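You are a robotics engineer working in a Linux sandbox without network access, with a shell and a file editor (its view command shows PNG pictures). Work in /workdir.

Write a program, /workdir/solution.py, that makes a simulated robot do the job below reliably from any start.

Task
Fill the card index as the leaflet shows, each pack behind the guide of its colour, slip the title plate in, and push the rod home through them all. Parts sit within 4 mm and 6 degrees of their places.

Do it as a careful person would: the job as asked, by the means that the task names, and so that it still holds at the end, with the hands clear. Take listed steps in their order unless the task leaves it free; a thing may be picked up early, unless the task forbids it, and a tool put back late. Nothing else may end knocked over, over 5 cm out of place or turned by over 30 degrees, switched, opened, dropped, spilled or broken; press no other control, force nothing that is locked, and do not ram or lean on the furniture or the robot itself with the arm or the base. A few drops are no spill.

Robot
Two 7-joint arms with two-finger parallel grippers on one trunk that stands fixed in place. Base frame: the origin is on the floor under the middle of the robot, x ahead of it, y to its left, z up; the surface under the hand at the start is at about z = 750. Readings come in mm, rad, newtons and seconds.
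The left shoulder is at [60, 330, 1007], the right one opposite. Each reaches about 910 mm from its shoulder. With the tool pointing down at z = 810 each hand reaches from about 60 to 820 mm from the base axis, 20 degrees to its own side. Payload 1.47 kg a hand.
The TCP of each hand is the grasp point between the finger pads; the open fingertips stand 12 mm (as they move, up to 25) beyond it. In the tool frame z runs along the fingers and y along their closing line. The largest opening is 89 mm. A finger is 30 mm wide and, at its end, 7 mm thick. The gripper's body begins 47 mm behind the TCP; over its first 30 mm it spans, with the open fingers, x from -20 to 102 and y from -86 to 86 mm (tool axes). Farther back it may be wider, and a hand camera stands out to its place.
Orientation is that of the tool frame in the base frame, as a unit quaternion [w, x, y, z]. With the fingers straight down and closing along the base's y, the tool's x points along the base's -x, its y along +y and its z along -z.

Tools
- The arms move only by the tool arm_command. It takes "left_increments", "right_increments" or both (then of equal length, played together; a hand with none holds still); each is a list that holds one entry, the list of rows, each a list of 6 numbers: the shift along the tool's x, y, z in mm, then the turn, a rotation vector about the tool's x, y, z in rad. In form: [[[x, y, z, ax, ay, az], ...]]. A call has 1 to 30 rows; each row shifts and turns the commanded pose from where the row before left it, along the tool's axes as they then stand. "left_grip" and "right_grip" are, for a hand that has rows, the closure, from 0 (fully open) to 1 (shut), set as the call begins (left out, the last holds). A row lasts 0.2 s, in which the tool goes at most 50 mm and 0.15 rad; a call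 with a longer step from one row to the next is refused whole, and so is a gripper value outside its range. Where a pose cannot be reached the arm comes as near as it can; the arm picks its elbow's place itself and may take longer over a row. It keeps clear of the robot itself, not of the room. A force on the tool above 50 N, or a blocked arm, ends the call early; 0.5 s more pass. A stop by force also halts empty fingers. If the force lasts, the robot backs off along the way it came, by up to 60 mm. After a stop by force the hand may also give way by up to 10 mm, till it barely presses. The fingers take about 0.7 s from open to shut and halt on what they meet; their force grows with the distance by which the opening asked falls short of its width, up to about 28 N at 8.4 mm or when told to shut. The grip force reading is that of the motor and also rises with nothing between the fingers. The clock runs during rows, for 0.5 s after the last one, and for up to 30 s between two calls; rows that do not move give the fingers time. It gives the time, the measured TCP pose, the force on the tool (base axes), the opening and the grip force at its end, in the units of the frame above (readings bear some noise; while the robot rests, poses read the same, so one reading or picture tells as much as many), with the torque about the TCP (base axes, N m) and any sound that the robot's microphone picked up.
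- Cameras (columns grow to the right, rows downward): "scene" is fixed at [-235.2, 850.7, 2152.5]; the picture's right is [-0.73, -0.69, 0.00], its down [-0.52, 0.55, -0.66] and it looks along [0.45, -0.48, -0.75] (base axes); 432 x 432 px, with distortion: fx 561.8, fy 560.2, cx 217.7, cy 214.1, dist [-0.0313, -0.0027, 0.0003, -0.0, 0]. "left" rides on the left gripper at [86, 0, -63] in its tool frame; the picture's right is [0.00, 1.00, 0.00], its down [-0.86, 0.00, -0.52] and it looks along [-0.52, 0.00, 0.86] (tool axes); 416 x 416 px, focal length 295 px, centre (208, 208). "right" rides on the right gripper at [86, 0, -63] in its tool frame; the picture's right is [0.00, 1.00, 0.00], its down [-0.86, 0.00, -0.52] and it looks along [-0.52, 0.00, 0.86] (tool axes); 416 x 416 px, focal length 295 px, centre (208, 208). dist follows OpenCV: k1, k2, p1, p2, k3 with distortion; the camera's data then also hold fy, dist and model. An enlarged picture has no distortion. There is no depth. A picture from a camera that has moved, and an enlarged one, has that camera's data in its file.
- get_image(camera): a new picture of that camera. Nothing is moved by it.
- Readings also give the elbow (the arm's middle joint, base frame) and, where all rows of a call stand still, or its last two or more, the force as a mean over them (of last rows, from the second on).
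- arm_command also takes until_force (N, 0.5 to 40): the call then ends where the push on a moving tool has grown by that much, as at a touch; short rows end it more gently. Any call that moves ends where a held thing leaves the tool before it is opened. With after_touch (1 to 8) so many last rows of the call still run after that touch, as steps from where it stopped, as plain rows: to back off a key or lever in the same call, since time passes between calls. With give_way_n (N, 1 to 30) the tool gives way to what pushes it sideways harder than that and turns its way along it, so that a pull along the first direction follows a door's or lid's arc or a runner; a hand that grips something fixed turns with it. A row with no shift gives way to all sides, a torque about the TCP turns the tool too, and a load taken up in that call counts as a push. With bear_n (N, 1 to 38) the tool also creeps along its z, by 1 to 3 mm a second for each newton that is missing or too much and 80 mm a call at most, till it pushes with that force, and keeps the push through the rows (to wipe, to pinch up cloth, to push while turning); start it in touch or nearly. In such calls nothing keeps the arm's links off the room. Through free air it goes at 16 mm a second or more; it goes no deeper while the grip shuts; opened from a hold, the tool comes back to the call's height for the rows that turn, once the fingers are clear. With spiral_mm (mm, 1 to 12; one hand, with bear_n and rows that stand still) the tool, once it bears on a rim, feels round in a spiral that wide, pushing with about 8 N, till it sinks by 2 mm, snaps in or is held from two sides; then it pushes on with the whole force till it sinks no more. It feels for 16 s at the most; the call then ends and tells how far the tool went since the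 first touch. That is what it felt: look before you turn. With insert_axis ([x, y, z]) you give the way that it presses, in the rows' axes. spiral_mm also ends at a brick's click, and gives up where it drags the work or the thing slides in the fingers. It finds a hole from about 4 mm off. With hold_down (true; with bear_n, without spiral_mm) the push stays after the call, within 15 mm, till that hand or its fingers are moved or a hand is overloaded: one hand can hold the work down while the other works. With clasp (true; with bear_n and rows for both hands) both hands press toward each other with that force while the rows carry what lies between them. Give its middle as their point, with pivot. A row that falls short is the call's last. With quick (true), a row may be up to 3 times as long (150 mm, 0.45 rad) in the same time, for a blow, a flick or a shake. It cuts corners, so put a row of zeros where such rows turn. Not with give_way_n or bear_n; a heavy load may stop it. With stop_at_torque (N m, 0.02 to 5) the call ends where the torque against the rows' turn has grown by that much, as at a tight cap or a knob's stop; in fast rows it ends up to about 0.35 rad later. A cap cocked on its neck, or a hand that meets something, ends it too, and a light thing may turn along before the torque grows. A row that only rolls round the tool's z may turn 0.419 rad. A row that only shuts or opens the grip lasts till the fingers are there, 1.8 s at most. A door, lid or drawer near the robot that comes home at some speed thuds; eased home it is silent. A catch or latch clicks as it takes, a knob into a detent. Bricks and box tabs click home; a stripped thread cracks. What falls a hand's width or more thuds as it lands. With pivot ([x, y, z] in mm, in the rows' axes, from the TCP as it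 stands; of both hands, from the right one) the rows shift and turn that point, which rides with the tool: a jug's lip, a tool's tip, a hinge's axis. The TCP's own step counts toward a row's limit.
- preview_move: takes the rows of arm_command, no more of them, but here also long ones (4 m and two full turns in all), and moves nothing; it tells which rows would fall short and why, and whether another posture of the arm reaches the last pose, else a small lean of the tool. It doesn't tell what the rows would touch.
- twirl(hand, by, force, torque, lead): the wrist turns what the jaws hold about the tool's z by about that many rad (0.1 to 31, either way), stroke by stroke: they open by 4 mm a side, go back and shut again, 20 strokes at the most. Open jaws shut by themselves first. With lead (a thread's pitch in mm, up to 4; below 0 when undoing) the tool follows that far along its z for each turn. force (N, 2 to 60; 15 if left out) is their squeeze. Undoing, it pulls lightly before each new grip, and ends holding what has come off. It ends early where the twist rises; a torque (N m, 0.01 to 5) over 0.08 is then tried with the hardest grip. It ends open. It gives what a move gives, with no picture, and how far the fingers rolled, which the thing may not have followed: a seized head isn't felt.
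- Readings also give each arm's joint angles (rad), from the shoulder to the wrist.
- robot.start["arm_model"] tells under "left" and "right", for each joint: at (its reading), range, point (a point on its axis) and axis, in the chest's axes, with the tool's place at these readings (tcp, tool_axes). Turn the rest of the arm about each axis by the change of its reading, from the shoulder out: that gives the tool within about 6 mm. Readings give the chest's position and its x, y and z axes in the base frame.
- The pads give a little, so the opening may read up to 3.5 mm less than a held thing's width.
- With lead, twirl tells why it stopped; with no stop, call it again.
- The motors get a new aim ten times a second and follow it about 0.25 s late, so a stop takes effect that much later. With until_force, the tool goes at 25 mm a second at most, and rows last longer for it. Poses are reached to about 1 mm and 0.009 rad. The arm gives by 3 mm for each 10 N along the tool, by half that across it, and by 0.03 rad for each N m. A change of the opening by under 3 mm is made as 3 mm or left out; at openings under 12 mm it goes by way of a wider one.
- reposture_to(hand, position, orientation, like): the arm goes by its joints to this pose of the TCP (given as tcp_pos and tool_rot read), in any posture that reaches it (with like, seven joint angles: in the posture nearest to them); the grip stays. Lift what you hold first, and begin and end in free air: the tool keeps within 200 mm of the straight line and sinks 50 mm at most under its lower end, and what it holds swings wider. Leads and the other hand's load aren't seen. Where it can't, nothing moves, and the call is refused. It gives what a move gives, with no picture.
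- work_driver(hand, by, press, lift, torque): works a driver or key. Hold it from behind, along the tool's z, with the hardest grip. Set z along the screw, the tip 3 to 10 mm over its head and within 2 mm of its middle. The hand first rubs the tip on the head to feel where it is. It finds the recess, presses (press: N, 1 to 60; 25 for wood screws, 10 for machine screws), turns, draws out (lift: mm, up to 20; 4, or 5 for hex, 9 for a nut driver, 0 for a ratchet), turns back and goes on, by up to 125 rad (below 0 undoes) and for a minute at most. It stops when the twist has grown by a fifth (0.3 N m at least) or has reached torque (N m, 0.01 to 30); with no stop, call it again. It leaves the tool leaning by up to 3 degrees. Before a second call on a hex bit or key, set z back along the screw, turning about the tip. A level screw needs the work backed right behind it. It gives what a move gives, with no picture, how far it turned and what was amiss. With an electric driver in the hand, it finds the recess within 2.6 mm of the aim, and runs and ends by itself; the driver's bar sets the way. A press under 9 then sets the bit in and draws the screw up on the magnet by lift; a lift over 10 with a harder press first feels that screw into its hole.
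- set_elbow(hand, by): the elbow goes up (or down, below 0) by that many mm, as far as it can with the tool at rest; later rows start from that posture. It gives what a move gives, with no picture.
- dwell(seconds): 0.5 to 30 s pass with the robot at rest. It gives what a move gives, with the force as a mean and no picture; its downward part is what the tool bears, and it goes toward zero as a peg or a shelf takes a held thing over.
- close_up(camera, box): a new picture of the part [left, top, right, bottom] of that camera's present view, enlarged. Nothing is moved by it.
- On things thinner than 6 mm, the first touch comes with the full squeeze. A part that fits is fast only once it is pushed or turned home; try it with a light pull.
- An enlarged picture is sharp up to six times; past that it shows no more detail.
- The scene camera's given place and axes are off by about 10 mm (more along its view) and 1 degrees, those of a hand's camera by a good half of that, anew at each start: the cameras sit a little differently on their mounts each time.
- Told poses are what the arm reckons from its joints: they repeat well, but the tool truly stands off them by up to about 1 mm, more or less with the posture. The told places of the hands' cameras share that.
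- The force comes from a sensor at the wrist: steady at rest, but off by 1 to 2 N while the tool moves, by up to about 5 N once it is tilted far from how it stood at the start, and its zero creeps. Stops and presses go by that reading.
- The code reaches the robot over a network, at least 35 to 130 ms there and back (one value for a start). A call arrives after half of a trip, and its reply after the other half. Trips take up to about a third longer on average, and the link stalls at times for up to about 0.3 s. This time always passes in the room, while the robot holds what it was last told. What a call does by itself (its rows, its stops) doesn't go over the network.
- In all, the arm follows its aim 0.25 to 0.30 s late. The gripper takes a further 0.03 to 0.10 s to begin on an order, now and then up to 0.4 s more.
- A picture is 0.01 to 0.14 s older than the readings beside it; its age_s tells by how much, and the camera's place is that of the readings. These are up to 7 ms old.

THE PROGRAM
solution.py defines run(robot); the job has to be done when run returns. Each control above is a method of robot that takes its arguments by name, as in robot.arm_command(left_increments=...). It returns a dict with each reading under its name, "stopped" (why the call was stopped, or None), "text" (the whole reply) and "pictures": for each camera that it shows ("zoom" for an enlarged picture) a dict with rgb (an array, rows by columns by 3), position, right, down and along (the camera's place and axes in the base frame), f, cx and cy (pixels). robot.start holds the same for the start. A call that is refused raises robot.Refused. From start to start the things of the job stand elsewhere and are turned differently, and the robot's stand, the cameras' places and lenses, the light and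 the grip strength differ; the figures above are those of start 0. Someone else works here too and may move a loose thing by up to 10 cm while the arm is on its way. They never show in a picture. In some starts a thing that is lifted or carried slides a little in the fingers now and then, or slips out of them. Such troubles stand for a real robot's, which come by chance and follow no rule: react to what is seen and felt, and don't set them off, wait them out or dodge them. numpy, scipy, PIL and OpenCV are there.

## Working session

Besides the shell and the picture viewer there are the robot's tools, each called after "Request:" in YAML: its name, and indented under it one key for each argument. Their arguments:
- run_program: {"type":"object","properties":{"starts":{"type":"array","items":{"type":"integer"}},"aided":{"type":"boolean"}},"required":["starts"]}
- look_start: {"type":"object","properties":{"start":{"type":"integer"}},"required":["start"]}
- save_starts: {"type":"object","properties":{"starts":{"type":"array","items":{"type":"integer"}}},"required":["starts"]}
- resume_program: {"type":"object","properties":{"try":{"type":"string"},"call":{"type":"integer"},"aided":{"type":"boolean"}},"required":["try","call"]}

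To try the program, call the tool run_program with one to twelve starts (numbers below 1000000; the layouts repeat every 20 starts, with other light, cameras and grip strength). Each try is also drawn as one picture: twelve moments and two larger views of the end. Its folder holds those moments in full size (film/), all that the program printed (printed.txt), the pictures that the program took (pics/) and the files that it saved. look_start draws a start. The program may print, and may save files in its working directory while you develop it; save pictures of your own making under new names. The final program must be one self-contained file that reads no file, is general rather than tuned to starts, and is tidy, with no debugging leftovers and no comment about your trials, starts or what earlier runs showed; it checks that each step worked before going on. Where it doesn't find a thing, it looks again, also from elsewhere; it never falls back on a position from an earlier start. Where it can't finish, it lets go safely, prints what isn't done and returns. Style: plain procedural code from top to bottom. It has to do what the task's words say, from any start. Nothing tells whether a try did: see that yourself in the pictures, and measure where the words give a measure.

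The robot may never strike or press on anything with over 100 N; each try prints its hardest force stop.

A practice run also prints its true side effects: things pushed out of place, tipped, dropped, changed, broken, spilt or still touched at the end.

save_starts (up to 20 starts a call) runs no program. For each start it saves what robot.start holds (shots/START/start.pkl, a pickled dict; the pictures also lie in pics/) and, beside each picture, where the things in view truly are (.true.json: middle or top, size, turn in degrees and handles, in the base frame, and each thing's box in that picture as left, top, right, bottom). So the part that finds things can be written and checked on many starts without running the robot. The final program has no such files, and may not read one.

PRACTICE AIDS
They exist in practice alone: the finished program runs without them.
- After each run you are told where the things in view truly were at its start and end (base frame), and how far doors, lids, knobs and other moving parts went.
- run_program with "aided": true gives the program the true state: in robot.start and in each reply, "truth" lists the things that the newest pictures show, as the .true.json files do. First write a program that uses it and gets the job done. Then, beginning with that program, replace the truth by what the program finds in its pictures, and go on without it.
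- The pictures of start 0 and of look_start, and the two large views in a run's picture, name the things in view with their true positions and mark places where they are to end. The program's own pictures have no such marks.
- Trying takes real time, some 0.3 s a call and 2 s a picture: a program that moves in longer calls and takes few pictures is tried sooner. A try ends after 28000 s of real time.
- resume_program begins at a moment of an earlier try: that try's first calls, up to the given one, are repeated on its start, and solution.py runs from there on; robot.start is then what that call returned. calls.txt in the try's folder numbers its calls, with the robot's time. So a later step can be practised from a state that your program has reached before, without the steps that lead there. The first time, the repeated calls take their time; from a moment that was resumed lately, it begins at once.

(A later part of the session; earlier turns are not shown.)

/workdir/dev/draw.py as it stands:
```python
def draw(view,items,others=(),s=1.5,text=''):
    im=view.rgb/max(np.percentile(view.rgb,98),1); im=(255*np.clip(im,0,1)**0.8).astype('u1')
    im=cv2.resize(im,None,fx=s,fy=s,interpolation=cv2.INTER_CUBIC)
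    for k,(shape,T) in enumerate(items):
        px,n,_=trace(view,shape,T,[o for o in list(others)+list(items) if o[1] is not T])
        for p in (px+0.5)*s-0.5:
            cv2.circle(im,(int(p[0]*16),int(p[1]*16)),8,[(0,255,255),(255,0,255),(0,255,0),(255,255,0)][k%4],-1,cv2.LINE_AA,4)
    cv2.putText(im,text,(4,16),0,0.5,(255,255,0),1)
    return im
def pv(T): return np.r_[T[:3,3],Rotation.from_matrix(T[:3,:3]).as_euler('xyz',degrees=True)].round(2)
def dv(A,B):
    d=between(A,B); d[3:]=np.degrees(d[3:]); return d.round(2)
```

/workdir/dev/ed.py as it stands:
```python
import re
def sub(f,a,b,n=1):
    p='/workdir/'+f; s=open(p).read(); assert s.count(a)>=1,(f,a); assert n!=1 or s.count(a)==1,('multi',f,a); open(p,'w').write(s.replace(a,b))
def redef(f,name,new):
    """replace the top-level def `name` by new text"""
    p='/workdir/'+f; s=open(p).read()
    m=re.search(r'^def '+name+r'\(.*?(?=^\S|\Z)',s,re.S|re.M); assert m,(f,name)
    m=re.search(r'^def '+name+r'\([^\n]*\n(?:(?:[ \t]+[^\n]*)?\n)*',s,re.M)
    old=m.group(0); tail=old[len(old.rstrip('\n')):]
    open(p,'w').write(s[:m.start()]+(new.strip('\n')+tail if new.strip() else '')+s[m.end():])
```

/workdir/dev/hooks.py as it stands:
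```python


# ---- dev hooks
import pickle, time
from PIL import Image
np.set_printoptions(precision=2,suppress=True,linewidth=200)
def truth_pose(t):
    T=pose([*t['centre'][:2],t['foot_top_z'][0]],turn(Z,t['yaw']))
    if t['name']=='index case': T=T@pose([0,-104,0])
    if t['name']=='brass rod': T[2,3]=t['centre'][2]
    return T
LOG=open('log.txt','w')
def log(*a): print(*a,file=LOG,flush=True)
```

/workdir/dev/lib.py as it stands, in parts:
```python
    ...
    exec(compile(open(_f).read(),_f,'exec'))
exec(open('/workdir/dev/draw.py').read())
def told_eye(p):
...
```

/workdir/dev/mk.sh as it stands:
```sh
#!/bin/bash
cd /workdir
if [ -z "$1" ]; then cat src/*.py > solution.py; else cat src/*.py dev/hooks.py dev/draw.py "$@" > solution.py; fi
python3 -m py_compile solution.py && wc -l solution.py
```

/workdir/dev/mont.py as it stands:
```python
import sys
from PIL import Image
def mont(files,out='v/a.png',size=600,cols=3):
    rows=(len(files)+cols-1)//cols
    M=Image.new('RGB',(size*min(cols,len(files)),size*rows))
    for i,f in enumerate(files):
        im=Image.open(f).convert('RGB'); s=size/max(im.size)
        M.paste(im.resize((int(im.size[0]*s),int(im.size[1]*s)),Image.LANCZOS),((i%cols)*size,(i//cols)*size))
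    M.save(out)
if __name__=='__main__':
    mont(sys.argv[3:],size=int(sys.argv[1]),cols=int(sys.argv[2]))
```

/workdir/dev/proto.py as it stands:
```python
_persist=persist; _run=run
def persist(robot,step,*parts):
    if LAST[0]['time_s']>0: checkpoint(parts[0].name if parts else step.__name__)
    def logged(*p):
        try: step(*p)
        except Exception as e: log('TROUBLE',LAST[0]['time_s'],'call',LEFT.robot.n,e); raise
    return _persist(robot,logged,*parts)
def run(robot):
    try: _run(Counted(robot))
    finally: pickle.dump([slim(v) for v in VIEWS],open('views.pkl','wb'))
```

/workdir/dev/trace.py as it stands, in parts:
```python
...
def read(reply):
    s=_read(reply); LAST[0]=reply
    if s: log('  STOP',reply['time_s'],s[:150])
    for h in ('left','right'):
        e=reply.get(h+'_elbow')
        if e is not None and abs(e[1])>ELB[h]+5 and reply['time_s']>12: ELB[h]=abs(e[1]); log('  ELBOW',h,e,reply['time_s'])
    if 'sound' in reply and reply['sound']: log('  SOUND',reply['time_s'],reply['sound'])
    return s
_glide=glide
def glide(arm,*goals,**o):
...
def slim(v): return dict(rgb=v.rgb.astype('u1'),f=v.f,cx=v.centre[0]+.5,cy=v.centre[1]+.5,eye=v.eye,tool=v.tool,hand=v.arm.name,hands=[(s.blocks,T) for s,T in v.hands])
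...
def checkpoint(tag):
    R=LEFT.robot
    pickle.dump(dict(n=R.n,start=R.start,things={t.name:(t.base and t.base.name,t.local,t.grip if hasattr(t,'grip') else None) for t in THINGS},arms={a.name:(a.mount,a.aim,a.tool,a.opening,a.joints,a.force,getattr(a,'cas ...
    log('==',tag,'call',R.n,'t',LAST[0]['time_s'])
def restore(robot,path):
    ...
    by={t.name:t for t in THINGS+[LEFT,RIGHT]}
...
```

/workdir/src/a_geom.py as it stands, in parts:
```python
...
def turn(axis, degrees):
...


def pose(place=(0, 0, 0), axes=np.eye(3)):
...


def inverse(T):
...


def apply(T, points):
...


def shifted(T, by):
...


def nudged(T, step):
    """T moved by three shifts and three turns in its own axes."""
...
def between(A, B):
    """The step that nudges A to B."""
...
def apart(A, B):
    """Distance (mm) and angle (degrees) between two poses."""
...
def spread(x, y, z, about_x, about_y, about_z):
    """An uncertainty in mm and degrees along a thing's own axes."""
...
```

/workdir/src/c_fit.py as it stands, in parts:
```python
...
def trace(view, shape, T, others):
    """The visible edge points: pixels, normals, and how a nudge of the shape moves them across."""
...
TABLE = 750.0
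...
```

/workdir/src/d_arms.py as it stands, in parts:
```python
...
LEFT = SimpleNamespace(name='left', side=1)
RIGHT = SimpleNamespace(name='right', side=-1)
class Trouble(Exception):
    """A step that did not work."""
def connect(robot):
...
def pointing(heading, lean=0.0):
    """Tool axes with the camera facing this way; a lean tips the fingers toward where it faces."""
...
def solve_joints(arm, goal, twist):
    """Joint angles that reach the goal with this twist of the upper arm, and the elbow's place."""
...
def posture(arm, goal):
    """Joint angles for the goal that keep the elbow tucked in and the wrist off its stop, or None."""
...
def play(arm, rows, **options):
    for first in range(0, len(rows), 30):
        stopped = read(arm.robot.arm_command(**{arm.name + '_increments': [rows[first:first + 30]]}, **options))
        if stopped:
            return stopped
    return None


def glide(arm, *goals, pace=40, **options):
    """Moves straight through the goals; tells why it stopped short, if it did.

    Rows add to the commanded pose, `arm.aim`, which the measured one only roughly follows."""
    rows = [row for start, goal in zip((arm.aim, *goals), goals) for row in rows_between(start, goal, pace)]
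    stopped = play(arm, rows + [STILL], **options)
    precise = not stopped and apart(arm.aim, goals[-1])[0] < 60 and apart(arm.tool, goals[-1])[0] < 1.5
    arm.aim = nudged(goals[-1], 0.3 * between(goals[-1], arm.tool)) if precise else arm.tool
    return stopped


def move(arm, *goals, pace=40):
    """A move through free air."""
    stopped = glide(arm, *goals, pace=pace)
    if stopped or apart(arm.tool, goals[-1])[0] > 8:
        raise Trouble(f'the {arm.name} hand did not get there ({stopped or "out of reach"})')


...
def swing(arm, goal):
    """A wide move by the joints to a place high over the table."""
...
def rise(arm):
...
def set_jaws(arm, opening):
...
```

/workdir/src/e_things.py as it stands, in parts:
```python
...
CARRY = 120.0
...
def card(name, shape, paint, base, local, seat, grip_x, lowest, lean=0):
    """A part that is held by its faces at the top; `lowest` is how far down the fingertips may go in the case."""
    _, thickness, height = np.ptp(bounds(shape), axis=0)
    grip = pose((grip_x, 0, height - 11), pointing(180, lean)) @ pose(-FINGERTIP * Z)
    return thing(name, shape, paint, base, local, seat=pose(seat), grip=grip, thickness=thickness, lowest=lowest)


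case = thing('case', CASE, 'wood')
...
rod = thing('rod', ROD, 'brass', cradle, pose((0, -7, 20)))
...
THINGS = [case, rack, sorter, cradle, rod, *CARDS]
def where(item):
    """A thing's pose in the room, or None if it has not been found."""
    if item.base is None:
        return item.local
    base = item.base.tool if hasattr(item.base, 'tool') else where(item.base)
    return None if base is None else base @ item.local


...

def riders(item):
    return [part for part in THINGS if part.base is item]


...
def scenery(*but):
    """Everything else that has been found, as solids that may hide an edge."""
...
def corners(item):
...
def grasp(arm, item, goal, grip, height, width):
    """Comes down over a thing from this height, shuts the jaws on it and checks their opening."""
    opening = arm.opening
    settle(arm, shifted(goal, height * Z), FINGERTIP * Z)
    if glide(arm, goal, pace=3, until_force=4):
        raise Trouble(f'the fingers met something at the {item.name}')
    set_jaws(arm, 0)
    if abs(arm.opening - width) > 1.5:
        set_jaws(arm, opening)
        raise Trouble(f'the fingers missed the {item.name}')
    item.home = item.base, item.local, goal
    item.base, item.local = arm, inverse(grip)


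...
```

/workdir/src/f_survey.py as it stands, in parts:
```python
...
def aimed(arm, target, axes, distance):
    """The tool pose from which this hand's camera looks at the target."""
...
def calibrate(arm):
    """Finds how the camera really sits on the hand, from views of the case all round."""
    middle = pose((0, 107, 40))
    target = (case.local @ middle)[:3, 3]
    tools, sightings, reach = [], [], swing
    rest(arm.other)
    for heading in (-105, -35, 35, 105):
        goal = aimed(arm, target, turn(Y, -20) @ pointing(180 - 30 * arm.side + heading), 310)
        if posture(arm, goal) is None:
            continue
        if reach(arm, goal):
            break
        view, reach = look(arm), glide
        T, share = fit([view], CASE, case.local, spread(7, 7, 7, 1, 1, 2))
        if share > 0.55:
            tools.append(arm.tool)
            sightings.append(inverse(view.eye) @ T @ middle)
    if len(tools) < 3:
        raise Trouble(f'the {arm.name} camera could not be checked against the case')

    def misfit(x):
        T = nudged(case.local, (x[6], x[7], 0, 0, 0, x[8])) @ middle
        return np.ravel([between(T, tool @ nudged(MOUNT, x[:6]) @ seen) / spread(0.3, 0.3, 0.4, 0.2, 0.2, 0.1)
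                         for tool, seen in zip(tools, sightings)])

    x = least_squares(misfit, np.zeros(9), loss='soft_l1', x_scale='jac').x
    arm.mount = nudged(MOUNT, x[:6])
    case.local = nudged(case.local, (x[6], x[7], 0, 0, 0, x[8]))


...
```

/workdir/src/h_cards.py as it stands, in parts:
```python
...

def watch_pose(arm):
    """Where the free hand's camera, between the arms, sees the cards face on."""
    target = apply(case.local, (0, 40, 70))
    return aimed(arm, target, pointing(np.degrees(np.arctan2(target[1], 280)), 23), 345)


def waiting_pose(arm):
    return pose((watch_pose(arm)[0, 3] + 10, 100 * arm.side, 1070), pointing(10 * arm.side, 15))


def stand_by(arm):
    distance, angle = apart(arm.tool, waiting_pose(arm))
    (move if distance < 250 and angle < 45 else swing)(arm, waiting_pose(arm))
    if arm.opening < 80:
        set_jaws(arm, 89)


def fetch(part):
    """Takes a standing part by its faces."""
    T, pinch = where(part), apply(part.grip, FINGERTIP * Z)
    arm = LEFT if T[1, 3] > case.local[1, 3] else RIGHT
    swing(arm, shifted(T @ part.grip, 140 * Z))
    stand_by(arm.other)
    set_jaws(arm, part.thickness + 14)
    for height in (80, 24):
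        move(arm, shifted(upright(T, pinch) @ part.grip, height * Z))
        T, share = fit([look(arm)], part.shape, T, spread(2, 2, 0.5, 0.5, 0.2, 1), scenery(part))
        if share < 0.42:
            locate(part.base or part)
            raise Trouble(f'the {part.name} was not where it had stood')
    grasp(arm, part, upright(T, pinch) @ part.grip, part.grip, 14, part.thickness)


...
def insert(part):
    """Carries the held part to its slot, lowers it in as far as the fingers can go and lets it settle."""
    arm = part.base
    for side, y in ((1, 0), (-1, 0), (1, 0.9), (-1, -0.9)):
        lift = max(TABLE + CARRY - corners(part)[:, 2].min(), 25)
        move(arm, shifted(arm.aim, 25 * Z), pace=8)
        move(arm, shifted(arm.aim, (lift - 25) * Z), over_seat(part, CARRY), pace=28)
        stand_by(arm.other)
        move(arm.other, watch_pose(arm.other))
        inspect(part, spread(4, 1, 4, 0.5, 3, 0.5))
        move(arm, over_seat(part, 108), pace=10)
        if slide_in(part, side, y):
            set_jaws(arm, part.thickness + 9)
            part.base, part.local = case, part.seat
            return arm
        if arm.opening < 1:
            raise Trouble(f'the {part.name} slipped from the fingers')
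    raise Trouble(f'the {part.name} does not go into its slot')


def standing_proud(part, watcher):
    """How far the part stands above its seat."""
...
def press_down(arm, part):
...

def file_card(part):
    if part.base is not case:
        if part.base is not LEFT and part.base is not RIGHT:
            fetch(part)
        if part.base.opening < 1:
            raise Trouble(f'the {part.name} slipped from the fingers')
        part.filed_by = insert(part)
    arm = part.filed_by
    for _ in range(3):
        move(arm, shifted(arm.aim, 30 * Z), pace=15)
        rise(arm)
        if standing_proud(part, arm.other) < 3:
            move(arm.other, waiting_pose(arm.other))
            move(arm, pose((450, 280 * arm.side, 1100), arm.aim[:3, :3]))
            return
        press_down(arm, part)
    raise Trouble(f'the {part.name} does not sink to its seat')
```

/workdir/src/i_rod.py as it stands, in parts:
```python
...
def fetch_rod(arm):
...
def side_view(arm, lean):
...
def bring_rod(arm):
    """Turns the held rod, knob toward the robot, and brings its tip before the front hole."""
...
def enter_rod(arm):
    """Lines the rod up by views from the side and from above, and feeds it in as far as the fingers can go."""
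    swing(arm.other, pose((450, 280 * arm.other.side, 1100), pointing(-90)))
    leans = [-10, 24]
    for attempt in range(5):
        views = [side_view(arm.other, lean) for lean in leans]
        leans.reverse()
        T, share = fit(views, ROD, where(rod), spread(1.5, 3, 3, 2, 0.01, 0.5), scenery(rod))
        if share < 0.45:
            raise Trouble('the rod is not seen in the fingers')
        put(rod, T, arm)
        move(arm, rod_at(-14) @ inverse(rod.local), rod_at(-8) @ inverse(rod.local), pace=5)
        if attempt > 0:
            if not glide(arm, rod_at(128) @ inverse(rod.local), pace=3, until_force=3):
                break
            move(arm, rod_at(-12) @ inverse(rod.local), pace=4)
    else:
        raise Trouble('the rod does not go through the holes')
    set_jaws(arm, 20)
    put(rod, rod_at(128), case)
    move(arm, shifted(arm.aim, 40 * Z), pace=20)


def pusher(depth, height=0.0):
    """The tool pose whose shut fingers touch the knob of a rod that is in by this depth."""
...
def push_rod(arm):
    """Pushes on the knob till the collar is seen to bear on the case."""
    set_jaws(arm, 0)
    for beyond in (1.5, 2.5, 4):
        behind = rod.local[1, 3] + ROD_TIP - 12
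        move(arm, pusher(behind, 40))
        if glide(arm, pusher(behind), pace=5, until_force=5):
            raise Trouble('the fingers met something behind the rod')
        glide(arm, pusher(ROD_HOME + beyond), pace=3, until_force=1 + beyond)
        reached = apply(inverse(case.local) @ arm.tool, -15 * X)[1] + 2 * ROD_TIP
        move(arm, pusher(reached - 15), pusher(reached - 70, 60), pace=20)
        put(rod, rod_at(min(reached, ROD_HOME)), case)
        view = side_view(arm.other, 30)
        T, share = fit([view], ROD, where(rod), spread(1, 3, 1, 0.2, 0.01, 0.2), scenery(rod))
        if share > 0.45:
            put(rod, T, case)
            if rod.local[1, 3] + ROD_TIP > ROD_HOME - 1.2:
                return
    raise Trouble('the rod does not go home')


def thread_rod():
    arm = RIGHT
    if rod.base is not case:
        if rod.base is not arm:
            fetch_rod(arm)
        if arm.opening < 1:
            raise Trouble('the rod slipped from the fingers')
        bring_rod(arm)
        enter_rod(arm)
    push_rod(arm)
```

```bash
cd /workdir && grep -A45 "== thread_rod" runs/021_start61/log.txt | cut -c1-170; echo; grep -A30 "== thread_rod" runs/021_start64/log.txt | cut -c1-170; echo;  grep -A28 "== title plate" runs/021_start67/log.txt | cut -c1-170; grep -A12 "== orange guide" runs/021_start60/log.txt | cut -c1-170
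```

```text
== thread_rod call 617 t 910.1
  jaws 916.6 right 17 17.9 0.1 F [ 0.2 -0.1  0.3]
  fit 158 rod r 0.72 d [ 1.76  0.65  0.01  0.   -0.    0.22] at [ 705.28 -318.98  770.01    0.     -0.     17.86]
  fit 159 rod r 0.65 d [-0.27 -0.85 -0.03  0.03  0.   -0.24] at [ 705.29 -319.88  769.98    0.03    0.     17.63]
  settle right 1.5 [ 0.17  0.38 -0.68] 0.17 F [ 0.2 -0.3  0.4] w 17.9 j3 -0.01
  glide 924.9 right {'pace': 3, 'until_force': 4} miss [-0.68 -0.2   0.38  0.02 -0.16 -0.03] F [ 0.1 -0.4  0.6] w 17.9 False
  jaws 926.1 right 0 4.8 26.6 F [ 0.1 -0.4  0.4]
  glide 946.3 right {'pace': 5, 'until_force': 5} miss [-0.76  0.35 -0.   -0.23 -0.23  0.38] F [ 0.1 -0.4 -0.2] w 4.8 False
  fit 160 case l 0.66 d [-1.47  1.18 -0.21  0.06  0.5  -0.25] at [390.82   1.1  751.78   0.06   0.54 -90.1 ]
  fit 161 case l 0.71 d [-1.84  0.91 -0.56  0.12  0.28 -0.45] at [390.55   1.47 751.44   0.12   0.33 -90.29]
  fit 162 rod ll 0.81 d [0.6  0.   2.33 0.38 0.   0.26] at [256.89  -1.22 774.7    0.72   0.23 -89.97]
  fit 163 case l 0.65 d [-1.47  0.33 -0.68 -0.04  0.25 -0.52] at [389.97   1.1  751.32  -0.04   0.29 -90.37]
  fit 164 case l 0.66 d [-1.85  1.   -0.2   0.06  0.49 -0.26] at [390.63   1.48 751.8    0.06   0.54 -90.1 ]
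  fit 165 rod ll 0.91 d [ 0.09 -0.    0.25 -0.99  0.   -0.31] at [264.38  -0.81 772.73  -1.06   0.23 -90.29]
  glide 969.4 right {'pace': 3, 'until_force': 3} miss [84.08  0.62 -1.24 -0.23  0.03 -0.02] F [ 0.3 -0.2 -0.1] w 4.8 False
  jaws 970.6 right 20 20.7 0.0 F [ 0.2 -0.2  0.5]
TROUBLE 971.4 call 654 the right hand did not get there (out of reach)
  jaws 972.6 right 0 0.0 22.8 F [ 0.3 -0.3  0.6]
TROUBLE 973.4 call 656 the right hand did not get there (out of reach)
  jaws 974.4 right 0 0.0 22.7 F [ 0.1 -0.1  0.5]
TROUBLE 975.2 call 658 the right hand did not get there (out of reach)
  jaws 976.2 right 0 0.0 22.5 F [ 0.3 -0.2  0.4]
TROUBLE 977.0 call 660 the right hand did not get there (out of reach)
  jaws 978.0 right 0 0.0 22.4 F [ 0.2 -0.2  0.5]
TROUBLE 978.8 call 662 the right hand did not get there (out of reach)
== clear_away call 662 t 978.8
TROUBLE 979.5 call 663 the right hand did not get there (out of reach)
TROUBLE 980.4 call 664 the right hand did not get there (out of reach)
TROUBLE 981.2 call 665 the right hand did not get there (out of reach)
TROUBLE 982.0 call 666 the right hand did not get there (out of reach)
TROUBLE 982.8 call 667 the right hand did not get there (out of reach)

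== thread_rod call 628 t 935.2
  jaws 941.5 right 17 17.9 0.1 F [-0.1  0.2 -0.2]
  fit 164 rod r 0.65 d [ 1.63  0.18  0.    0.01 -0.    0.28] at [ 596.77 -376.24  770.      0.01   -0.    -13.79]
  fit 165 rod r 0.61 d [-0.69 -0.2  -0.02  0.    0.   -0.19] at [ 596.05 -376.27  769.99    0.02    0.    -13.99]
  settle right 1.5 [-0.34 -0.13  0.11] 0.56 F [0.  0.  0.2] w 17.9 j3 -0.024
  glide 949.9 right {'pace': 3, 'until_force': 4} miss [ 0.5   0.2   0.49 -0.27 -0.21 -0.5 ] F [0.1 0.1 0. ] w 17.9 False
  jaws 951.1 right 0 4.7 26.5 F [ 0.2 -0.1  0.1]
  glide 971.5 right {'pace': 5, 'until_force': 5} miss [ 0.23 -0.09  0.44 -0.   -0.11 -0.  ] F [ 0.2 -0.1 -0.5] w 4.7 False
  fit 166 case l 0.66 d [ 0.26  1.81 -0.12 -0.    0.21  0.81] at [380.13  -2.98 751.11  -0.06   0.1  -89.77]
  fit 167 case l 0.66 d [-1.34  2.12  0.64  0.02 -0.03  0.59] at [380.45  -1.37 751.88  -0.04  -0.14 -89.99]
  fit 168 rod ll 0.88 d [-1.82 -0.    2.   -0.07 -0.   -0.69] at [244.65   0.28 772.79   0.05   0.   -91.26]
  fit 169 case l 0.66 d [-1.56  2.16  0.95  0.01  0.05  0.55] at [380.5   -1.15 752.18  -0.04  -0.07 -90.03]
  fit 170 case l 0.66 d [-0.29  1.72 -0.07 -0.03  0.22  0.78] at [380.04  -2.42 751.17  -0.09   0.11 -89.8 ]
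  fit 171 rod ll 0.88 d [-0.17  0.    0.28 -0.23  0.   -0.3 ] at [253.24  -1.6  771.17  -0.18   0.   -91.1 ]
  glide 994.7 right {'pace': 3, 'until_force': 3} miss [78.76  0.47 -0.08 -0.    0.18 -0.05] F [ 0.6  0.7 -0.7] w 4.7 False
  jaws 995.9 right 20 20.7 0.0 F [0.3 0.1 0. ]
TROUBLE 996.7 call 665 the right hand did not get there (out of reach)
  jaws 997.9 right 0 0.0 22.8 F [ 0.2 -0.1  0. ]
TROUBLE 998.7 call 667 the right hand did not get there (out of reach)
  jaws 999.7 right 0 0.0 22.4 F [ 0.1  0.1 -0.1]
TROUBLE 1000.5 call 669 the right hand did not get there (out of reach)
  jaws 1001.5 right 0 0.0 22.5 F [ 0.2  0.  -0.1]
TROUBLE 1002.4 call 671 the right hand did not get there (out of reach)
  jaws 1003.4 right 0 0.0 23.0 F [ 0.2  0.1 -0.1]
TROUBLE 1004.2 call 673 the right hand did not get there (out of reach)
== clear_away call 673 t 1004.2
TROUBLE 1005.0 call 674 the right hand did not get there (out of reach)
TROUBLE 1005.8 call 675 the right hand did not get there (out of reach)
TROUBLE 1006.6 call 676 the right hand did not get there (out of reach)
TROUBLE 1007.4 call 677 the right hand did not get there (out of reach)
TROUBLE 1008.2 call 678 the right hand did not get there (out of reach)

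== title plate call 566 t 862.7
  jaws 867.2 right 16.4 16.8 0.0 F [-0.4 -0.2  0.6]
  fit 142 title plate r 0.85 d [ 0.02  0.63  0.02 -0.07  0.   -0.03] at [527.51 -43.51 758.02  -0.07   0.     9.93]
  fit 143 title plate r 0.83 d [-1.14  0.03  0.08 -0.02 -0.01 -0.32] at [526.38 -43.68 758.1   -0.09  -0.01   9.61]
  settle right 1.1 [ 0.04 -0.46 -0.1 ] 0.09 F [-0.1 -0.2  0.3] w 16.8 j3 0.005
  glide 874.9 right {'pace': 3, 'until_force': 4} miss [ 0.35  0.52 -0.3   0.    0.    0.09] F [-0.4 -0.2  0.5] w 16.8 False
  jaws 876.3 right 0 2.4 24.4 F [-0.4  0.1  0.5]
TROUBLE 884.4 call 582 the left hand did not get there (out of reach)
TROUBLE 889.0 call 586 the left hand did not get there (out of reach)
TROUBLE 893.8 call 590 the left hand did not get there (out of reach)
TROUBLE 898.5 call 594 the left hand did not get there (out of reach)
TROUBLE 903.2 call 598 the left hand did not get there (out of reach)
== clear_away call 598 t 903.2
  STOP 907.3 stopped in row 15 (right hand): the force on the tool changed by as much as was asked; the commanded pose now lies on the row's line, as far along as 
  glide 907.3 right {'pace': 5, 'until_force': 6} miss [ -0.4   -0.55 -59.11   0.06  -0.06   0.05] F [-0.6 -0.5  1.3] w 2.4 True
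  jaws 908.5 right 17.4 17.7 0.0 F [-0.9  0.6  1.8]
== orange guide call 137 t 240.7
  jaws 247.3 left 89 88.8 0.0 F [-0.2 -0.1  0.3]
  jaws 249.0 right 16.4 16.8 0.1 F [ 0.   0.1 -0.2]
  fit 032 orange guide r 0.7 d [ 0.3   0.21  0.01 -0.05  0.01  0.1 ] at [ 539.39 -259.81  758.01   -0.05    0.01   17.64]
  fit 033 orange guide r 0.59 d [ 1.22  0.35 -0.01  0.17  0.01 -0.09] at [ 540.45 -259.11  758.      0.12    0.02   17.55]
  settle right 1.3 [0.03 0.08 0.62] 0.37 F [0.1 0.1 0. ] w 16.8 j3 0.009
  glide 257.6 right {'pace': 3, 'until_force': 4} miss [-0.02  0.14 -0.42  0.21  0.15  0.3 ] F [-0.1  0.   0.1] w 16.8 False
  jaws 259.1 right 0 2.3 24.5 F [-0.1 -0.3  0. ]
  STOP 260.6 stopped in row 5 (right hand): the held thing left the tool; the commanded pose is now the measured one
  glide 260.6 right {'pace': 8} miss [0.01 0.01 0.01 0.15 0.1  0.32] F [-0.1  0.4 -0.1] w 0.0 True
TROUBLE 260.6 call 151 the right hand did not get there (stopped in row 5 (right hand): the held thing left the tool; the commanded pose is now the measured one)
TROUBLE 260.6 call 151 the orange guide slipped from the fingers
TROUBLE 260.6 call 151 the orange guide slipped from the fingers
```

```bash
cd /workdir && python3 dev/mont.py 620 3 $(ls runs/021_start61/film/* | tail -1) $(ls runs/021_start64/film/* | tail -1) $(ls runs/021_start67/film/* | tail -2|head -1) runs/021_start61/f165.jpg runs/021_start67/f139.jpg; ls runs/021_start67/film
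```

```text
00_0s.png
01_38s.png
02_63s.png
03_117s.png
04_165s.png
05_231s.png
06_289s.png
07_399s.png
08_548s.png
09_716s.png
10_797s.png
11_917s.png
```

View /workdir/v/a.png

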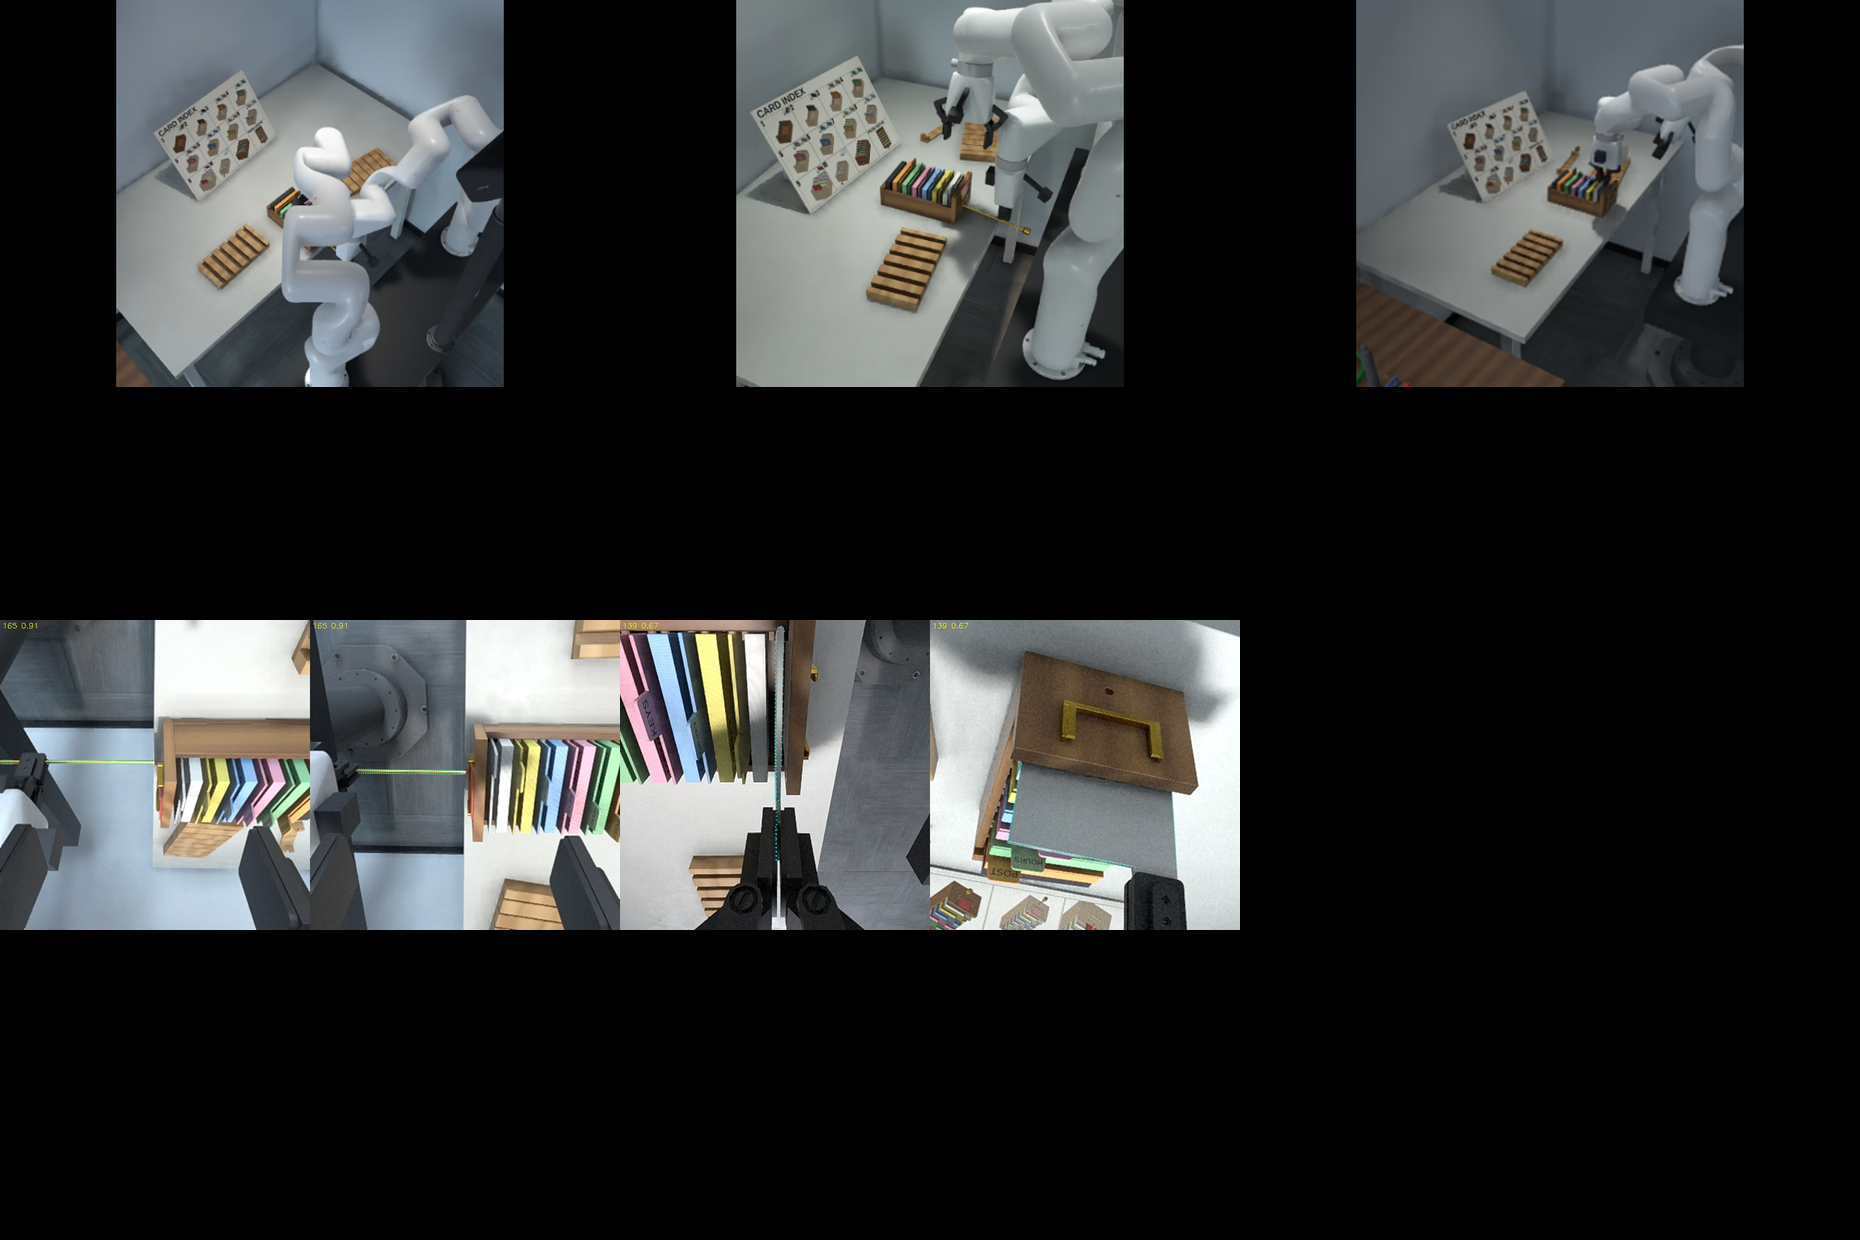

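```bash
cd /workdir && python3 - <<'E'
import sys; sys.path.insert(0,'/workdir/dev')
from ed import *
sub('dev/trace.py',"    return s\n_jaws","    if not s and apart(arm.tool,goals[-1])[0]>4: log('  SHORT',arm.name,pv(arm.tool),'goal',pv(goals[-1]),'other',pv(arm.other.tool),[l for l in LAST[0]['text'].split('\\n') if not l.startswith(('left_','right_','chest','time'))][:3],'J',LEFT.joints,RIGHT.joints)\n    return s\n_jaws")
open('dev/proto.py','a').write('''
RESUME=None
def resume(robot,path,steps):
    restore(robot,path); read(robot.start)
    for s in steps:
        if not persist(LEFT.robot,*s): break
    pickle.dump([slim(v) for v in VIEWS],open('views.pkl','wb'))
''')
open('dev/rs.sh','w').write('''#!/bin/bash
# rs.sh RUN CALL 'steps'
cd /workdir; echo "def run(robot): resume(robot,'/workdir/runs/$1/cp$2.pkl',$3)" > /tmp/rs.py; dev/mk.sh dev/trace.py dev/proto.py /tmp/rs.py
''')
sub('dev/trace.py',"things={t.name:(t.base and t.base.name,t.local,t.grip if hasattr(t,'grip') else None) for t in THINGS}","things={t.name:(t.base and t.base.name,t.local,None) for t in THINGS}")
E
chmod +x dev/rs.sh; dev/rs.sh 021_start67 566 '[(file_card,plate)]'
```

```text
1242 solution.py
```

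Request:
resume_program:
  try: "021_start67"
  call: 566

```text
start 67: the program ran to its end; ended at 905 s after 33 calls; force stops 0; side effects: index label is still touched; picture: runs/022_start67/film.png
truly, at the start (base frame, mm): index case middle [625.0, 119.0, 794.0], turned 107.0 degrees; index pack middle [534.0, 484.0, 795.0], turned 1.0 degrees; tab guide middle [554.0, -201.0, 805.0], turned 10.0 degrees; index pack middle [536.0, 376.0, 795.0], turned 1.0 degrees; tab guide middle [538.0, -107.0, 805.0], turned 10.0 degrees; index pack middle [534.0, 556.0, 795.0], turned 1.0 degrees; tab guide middle [560.0, -233.0, 805.0], turned 10.0 degrees; index pack middle [535.0, 412.0, 795.0], turned 1.0 degrees; tab guide middle [532.0, -75.0, 805.0], turned 10.0 degrees; index pack middle [534.0, 520.0, 795.0], turned 1.0 degrees; tab guide middle [549.0, -170.0, 805.0], turned 10.0 degrees; index pack middle [535.0, 448.0, 795.0], turned 1.0 degrees; tab guide middle [543.0, -138.0, 805.0], turned 10.0 degrees; back stop middle [805.0, 373.0, 785.0], turned 39.0 degrees; title plate middle [527.0, -44.0, 778.0], turned 10.0 degrees; brass rod middle [719.0, -125.0, 770.0], turned 8.0 degrees
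truly, at the end (base frame, mm): index case middle [541.0, 94.0, 794.0], turned -90.0 degrees; index pack middle [471.0, 94.0, 795.0], turned -90.0 degrees; tab guide middle [457.0, 95.0, 805.0], turned -90.0 degrees; index pack middle [499.0, 94.0, 795.0], turned -90.0 degrees; tab guide middle [485.0, 94.0, 805.0], turned -90.0 degrees; index pack middle [527.0, 95.0, 795.0], turned -90.0 degrees; tab guide middle [513.0, 94.0, 805.0], turned -90.0 degrees; index pack middle [555.0, 95.0, 795.0], turned -90.0 degrees; tab guide middle [541.0, 95.0, 805.0], turned -90.0 degrees; index pack middle [583.0, 95.0, 795.0], turned -90.0 degrees; tab guide middle [570.0, 95.0, 805.0], turned -90.0 degrees; index pack middle [611.0, 95.0, 795.0], turned -90.0 degrees; tab guide middle [597.0, 95.0, 805.0], turned -90.0 degrees; back stop middle [631.0, 95.0, 793.0], turned -90.0 degrees; title plate middle [435.0, 94.0, 891.0], turned -90.0 degrees; brass rod middle [719.0, -125.0, 770.0], turned 8.0 degrees
Trouble: the left hand did not get there (out of reach)
Trouble: the left hand did not get there (out of reach)
Trouble: the left hand did not get there (out of reach)
Trouble: the left hand did not get there (out of reach)
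Trouble: the left hand did not get there (out of reach)
```

```bash
cd /workdir && grep SHORT runs/022_start67/log.txt | head -2
```

```text
  SHORT left [ 325.3    97.6  1067.9  -179.96   14.99 -170.05] goal [ 315.19   35.01 1008.58 -180.     23.   -161.37] other [436.    93.9  923.4  179.92   0.08 -89.6 ] ['left hand out of reach, approached as far as the arm can: row 1 (row 1: the arm would meet the other arm; short by 27.0 mm and 0.07 rad)', "left joints allow a turn about the tool's z of: [0.0, 0.0]"] J [ 0.45 -0.59  0.31  2.32 -0.03  1.23 -2.23] [ 0.75  0.36  0.11  1.7  -0.04  1.08  2.44]
  SHORT left [ 324.3    96.8  1066.8   179.92   15.47 -169.47] goal [ 315.19   35.01 1008.58 -180.     23.   -161.37] other [435.4   94.2  923.5  179.92   0.08 -90.16] ['left hand out of reach, approached as far as the arm can: row 1 (row 1: the arm would meet the other arm; short by 25.0 mm and 0.052 rad)', "left joints allow a turn about the tool's z of: [0.0, 0.0]"] J [ 0.45 -0.59  0.32  2.32 -0.04  1.23 -2.22] [ 0.71  0.36  0.15  1.7  -0.06  1.08  2.46]
```

```bash
cd /workdir && cat dev/plan.py | head -40; cat > dev/t14.py <<'E'
exec(open('/workdir/dev/lib.py').read())
R=SimpleNamespace(start=pickle.load(open('/workdir/shots/0/start.pkl','rb'))); connect(R)
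def elbow(arm,T):
    j=posture(arm,T)
    if j is None: return 'None'
    return '%.1f:%d'%(j[2],arm.side*solve_joints(arm,T,j[2])[1][1])
for x in (380,420,480):
  for y in (-60,0,60,130):
    case.local=pose((x,y,750),turn(Z,-90)); out=[]
    for arm in (LEFT,RIGHT):
        for d in (345,400,450):
            target=apply(case.local,(0,40,70)); T=aimed(arm,target,pointing(np.degrees(np.arctan2(target[1],280)),23),d); out.append(f'{T[0,3]:.0f},{T[1,3]:.0f} '+elbow(arm,T))
        for dx in (112,150,190): out.append('w'+elbow(arm,pose((x-dx,100*arm.side,1080),pointing(10*arm.side,15))))
        out.append('|')
    print(x,y,*out)
E
python3 dev/t14.py
```

```text
import sys; sys.path.insert(0,'/workdir/src')
from a_geom import *
import pickle, json
from PIL import Image
tiles=[]
for s in range(20):
    st=pickle.load(open(f'shots/{s}/start.pkl','rb')); p=st['pictures']['scene']
    xs=np.arange(1100,100,-2.6); ys=np.arange(700,-700,-2.6)
    P=np.stack(np.broadcast_arrays(xs[:,None],ys[None,:],750.),-1)
    R=np.column_stack([p['right'],p['down'],p['along']]); Q=(P-p['position'])@R
    u=Q[...,:2]/Q[...,2:]; r2=(u**2).sum(-1,keepdims=True); d=p.get('dist',[0]*5)
    u=u*(1+d[0]*r2+d[1]*r2**2)*p['f']+[p['cx'],p['cy']]
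    im=cv2.remap(np.asarray(p['rgb']),u[...,0].astype('f4'),u[...,1].astype('f4'),cv2.INTER_LINEAR)
    im=np.clip(im*(170/np.percentile(im,90)),0,255).astype('u1')
    def px(q): return np.stack([(700-q[...,1])/2.6,(1100-q[...,0])/2.6],-1)
    for t in json.load(open(f'shots/{s}/pics/000_scene.true.json'))['things']:
        T=pose(t['centre'],turn(Z,t['yaw'])); a,b=t['size'][0]/2,t['size'][1]/2
        q=px(apply(T,[[-a,-b,0],[a,-b,0],[a,b,0],[-a,b,0]]))
        cv2.polylines(im,[q.round().astype('i4')],True,(255,0,255),1)
        if t['name']=='index case': cv2.line(im,tuple(q[0].astype(int)),tuple(q[1].astype(int)),(255,255,0),2)
    for x in (300,500,700): cv2.drawMarker(im,tuple(px(np.array([x,0.])).astype(int)),(0,255,0),0,8)
    cv2.putText(im,str(s),(5,20),0,0.7,(255,255,0),2)
    tiles.append(im[:,40:-40])
Image.fromarray(np.vstack([np.hstack(tiles[i*4:i*4+4]) for i in range(5)])).save('v/a.png')
380 -60 248,-23 0.0:395 205,-14 0.6:389 165,-5 None w0.6:314 w0.6:327 w0.6:347 | 248,-23 0.3:390 205,-14 0.6:384 165,-5 0.6:394 w0.6:314 w0.6:327 w0.6:347 |
380 0 244,0 0.3:389 200,0 0.6:390 159,0 None w0.6:314 w0.6:327 w0.6:347 | 244,0 0.3:389 200,0 0.6:390 159,0 None w0.6:314 w0.6:327 w0.6:347 |
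380 60 248,23 0.3:390 205,14 0.6:384 165,5 0.6:393 w0.6:314 w0.6:327 w0.6:347 | 248,23 0.0:395 205,14 0.6:389 165,5 None w0.6:314 w0.6:327 w0.6:347 |
380 130 261,56 0.3:391 220,37 0.3:399 183,20 0.3:396 w0.6:314 w0.6:327 w0.6:347 | 261,56 0.0:374 220,37 0.3:399 183,20 None w0.6:314 w0.6:327 w0.6:347 |
420 -60 288,-23 0.0:379 245,-14 0.3:395 205,-5 0.6:391 w0.3:378 w0.6:313 w0.6:327 | 288,-23 0.0:389 245,-14 0.3:389 205,-5 0.3:398 w0.3:378 w0.6:313 w0.6:327 |
420 0 284,0 0.0:386 240,0 0.3:395 199,0 0.6:388 w0.3:378 w0.6:313 w0.6:327 | 284,0 0.0:387 240,0 0.3:395 199,0 0.6:389 w0.3:378 w0.6:313 w0.6:327 |
420 60 288,23 0.0:388 245,14 0.3:389 205,5 0.3:398 w0.3:378 w0.6:313 w0.6:327 | 288,23 0.0:379 245,14 0.3:396 205,5 0.6:391 w0.3:378 w0.6:313 w0.6:327 |
420 130 301,56 0.0:391 260,37 0.0:398 223,20 0.0:396 w0.3:378 w0.6:313 w0.6:327 | 301,56 0.0:358 260,37 0.0:398 223,20 0.6:380 w0.3:378 w0.6:313 w0.6:327 |
480 -60 348,-23 0.0:350 305,-14 0.0:386 265,-5 0.3:393 w0.0:386 w0.3:366 w0.3:388 | 348,-23 0.0:359 305,-14 0.0:379 265,-5 0.0:390 w0.0:386 w0.3:367 w0.3:388 |
480 0 344,0 0.0:358 300,0 0.0:386 259,0 0.3:388 w0.0:386 w0.3:366 w0.3:388 | 344,0 0.0:358 300,0 0.0:386 259,0 0.3:389 w0.0:386 w0.3:367 w0.3:388 |
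480 60 348,23 0.0:359 305,14 0.0:379 265,5 0.0:390 w0.0:386 w0.3:366 w0.3:388 | 348,23 0.0:351 305,14 0.0:386 265,5 0.3:393 w0.0:386 w0.3:367 w0.3:388 |
480 130 361,56 0.0:359 320,37 0.0:372 283,20 0.0:376 w0.0:386 w0.3:366 w0.3:388 | 361,56 0.0:331 320,37 0.0:370 283,20 0.3:383 w0.0:386 w0.3:367 w0.3:388 |
```

```bash
cd /workdir && cat > /tmp/e4.py <<'E'
import sys; sys.path.insert(0,'/workdir/dev')
from ed import *
sub('src/d_arms.py','''    arm.aim = nudged(goals[-1], 0.3 * between(goals[-1], arm.tool)) if precise else arm.tool
    return stopped
''','''    arm.aim = nudged(goals[-1], 0.3 * between(goals[-1], arm.tool)) if precise else arm.tool
    return stopped or ('out of reach' if apart(arm.tool, goals[-1])[0] > 6 else None)
''')
sub('src/d_arms.py','''    if stopped or apart(arm.tool, goals[-1])[0] > 8:
        raise Trouble(f'the {arm.name} hand did not get there ({stopped or "out of reach"})')''','''    if stopped:
        raise Trouble(f'the {arm.name} hand did not get there ({stopped})')''')
sub('src/f_survey.py','''        if reach(arm, goal):
            break
''','''        reach(arm, goal)
''')
sub('dev/trace.py',"if not s and apart(arm.tool,goals[-1])[0]>4:","if s=='out of reach':")
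redef('src/h_cards.py','watch_pose','''
def watch_pose(arm, part):
    """Where the free hand's camera, between the arms, sees the part face on and leaves the other hand room."""
    target = apply(case.local, (0, 40, 70))
    distance = 345 + max(60 - part.seat[1, 3], 0) + 15 * part.tries
    return aimed(arm, target, pointing(np.degrees(np.arctan2(target[1], 280)), 23), distance)
''')
redef('src/h_cards.py','waiting_pose','')
redef('src/h_cards.py','stand_by','''
def stand_by(arm):
    goal = pose((case.local[0, 3] - 150, 100 * arm.side, 1080), pointing(10 * arm.side, 15))
    distance, angle = apart(arm.tool, goal)
    if distance > 5:
        (move if distance < 250 and angle < 45 else swing)(arm, goal)
    if arm.opening < 80:
        set_jaws(arm, 89)
''')
sub('src/h_cards.py','''        lift = max(TABLE + CARRY - corners(part)[:, 2].min(), 25)
''','''        stand_by(arm.other)
        lift = max(TABLE + CARRY - corners(part)[:, 2].min(), 25)
''')
sub('src/h_cards.py','''        stand_by(arm.other)
        move(arm.other, watch_pose(arm.other))
''','''        move(arm.other, watch_pose(arm.other, part))
''')
sub('src/h_cards.py',"spread(2, 2, 0.5, 0.5, 0.2, 1), scenery(part))","spread(3.5, 2, 0.5, 0.5, 0.3, 1), scenery(part))")
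redef('src/h_cards.py','file_card','''
def file_card(part):
    part.tries += 1
    if in_hand(part) and part.base.opening < 1:
        seek(part)
    if part.base is not case:
        if not in_hand(part):
            fetch(part)
        insert(part)
    arm = part.arm
    for _ in range(3):
        move(arm, shifted(arm.aim, 30 * Z), pace=15)
        rise(arm)
        if standing_proud(part, arm.other) < 3:
            stand_by(arm.other)
            move(arm, pose((450, 280 * arm.side, 1100), arm.aim[:3, :3]))
            return
        press_down(arm, part)
    raise Trouble(f'the {part.name} does not sink to its seat')
''')
sub('src/h_cards.py',"            return arm\n","            return\n")
sub('src/e_things.py',"thickness=thickness, lowest=lowest)","thickness=thickness, lowest=lowest,\n                 tries=-1)")
sub('src/e_things.py','''def riders(item):''','''def in_hand(item):
    return item.base is LEFT or item.base is RIGHT


def riders(item):''')
sub('src/e_things.py',"item.base.tool if hasattr(item.base, 'tool') else","item.base.tool if in_hand(item) else")
sub('src/e_things.py',"    item.home = item.base, item.local, goal\n    item.base, item.local = arm, inverse(grip)\n","    item.home = item.base, item.local\n    item.base, item.local, item.arm = arm, inverse(grip), arm\n")
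open('src/f_survey.py','a').write('''

def seek(item):
    """After a slip: looks where the thing has come down."""
    item.base, item.local = item.home
''')
sub('src/i_rod.py','''    swing(arm.other, pose((450, 280 * arm.other.side, 1100), pointing(-90)))
    leans = [-10, 24]
    for attempt in range(5):
        views = [side_view(arm.other, lean) for lean in leans]
        leans.reverse()
''','''    away = pose((450, case.local[1, 3] + 300, 1080), pointing(-90))
    swing(arm.other, away)
    for attempt in range(5):
        views = [side_view(arm.other, lean) for lean in (-10, 24)]
        move(arm.other, away)
''')
redef('src/i_rod.py','thread_rod','''
def thread_rod():
    arm = RIGHT
    if in_hand(rod) and arm.opening < 1:
        seek(rod)
    if rod.base is not case:
        if not in_hand(rod):
            fetch_rod(arm)
        bring_rod(arm)
        enter_rod(arm)
    push_rod(arm)
''')
sub('src/i_rod.py','''        move(arm, pusher(reached - 15), pusher(reached - 70, 60), pace=20)
''','''        move(arm, pusher(reached - 15), pusher(reached - 90, 40), pace=20)
''')
sub('src/i_rod.py','''        view = side_view(arm.other, 30)
''','''        away = arm.other.aim
        view = side_view(arm.other, 30)
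        move(arm.other, away)
''')
E
python3 /tmp/e4.py; dev/mk.sh dev/trace.py dev/proto.py
```

```text
1252 solution.py
```

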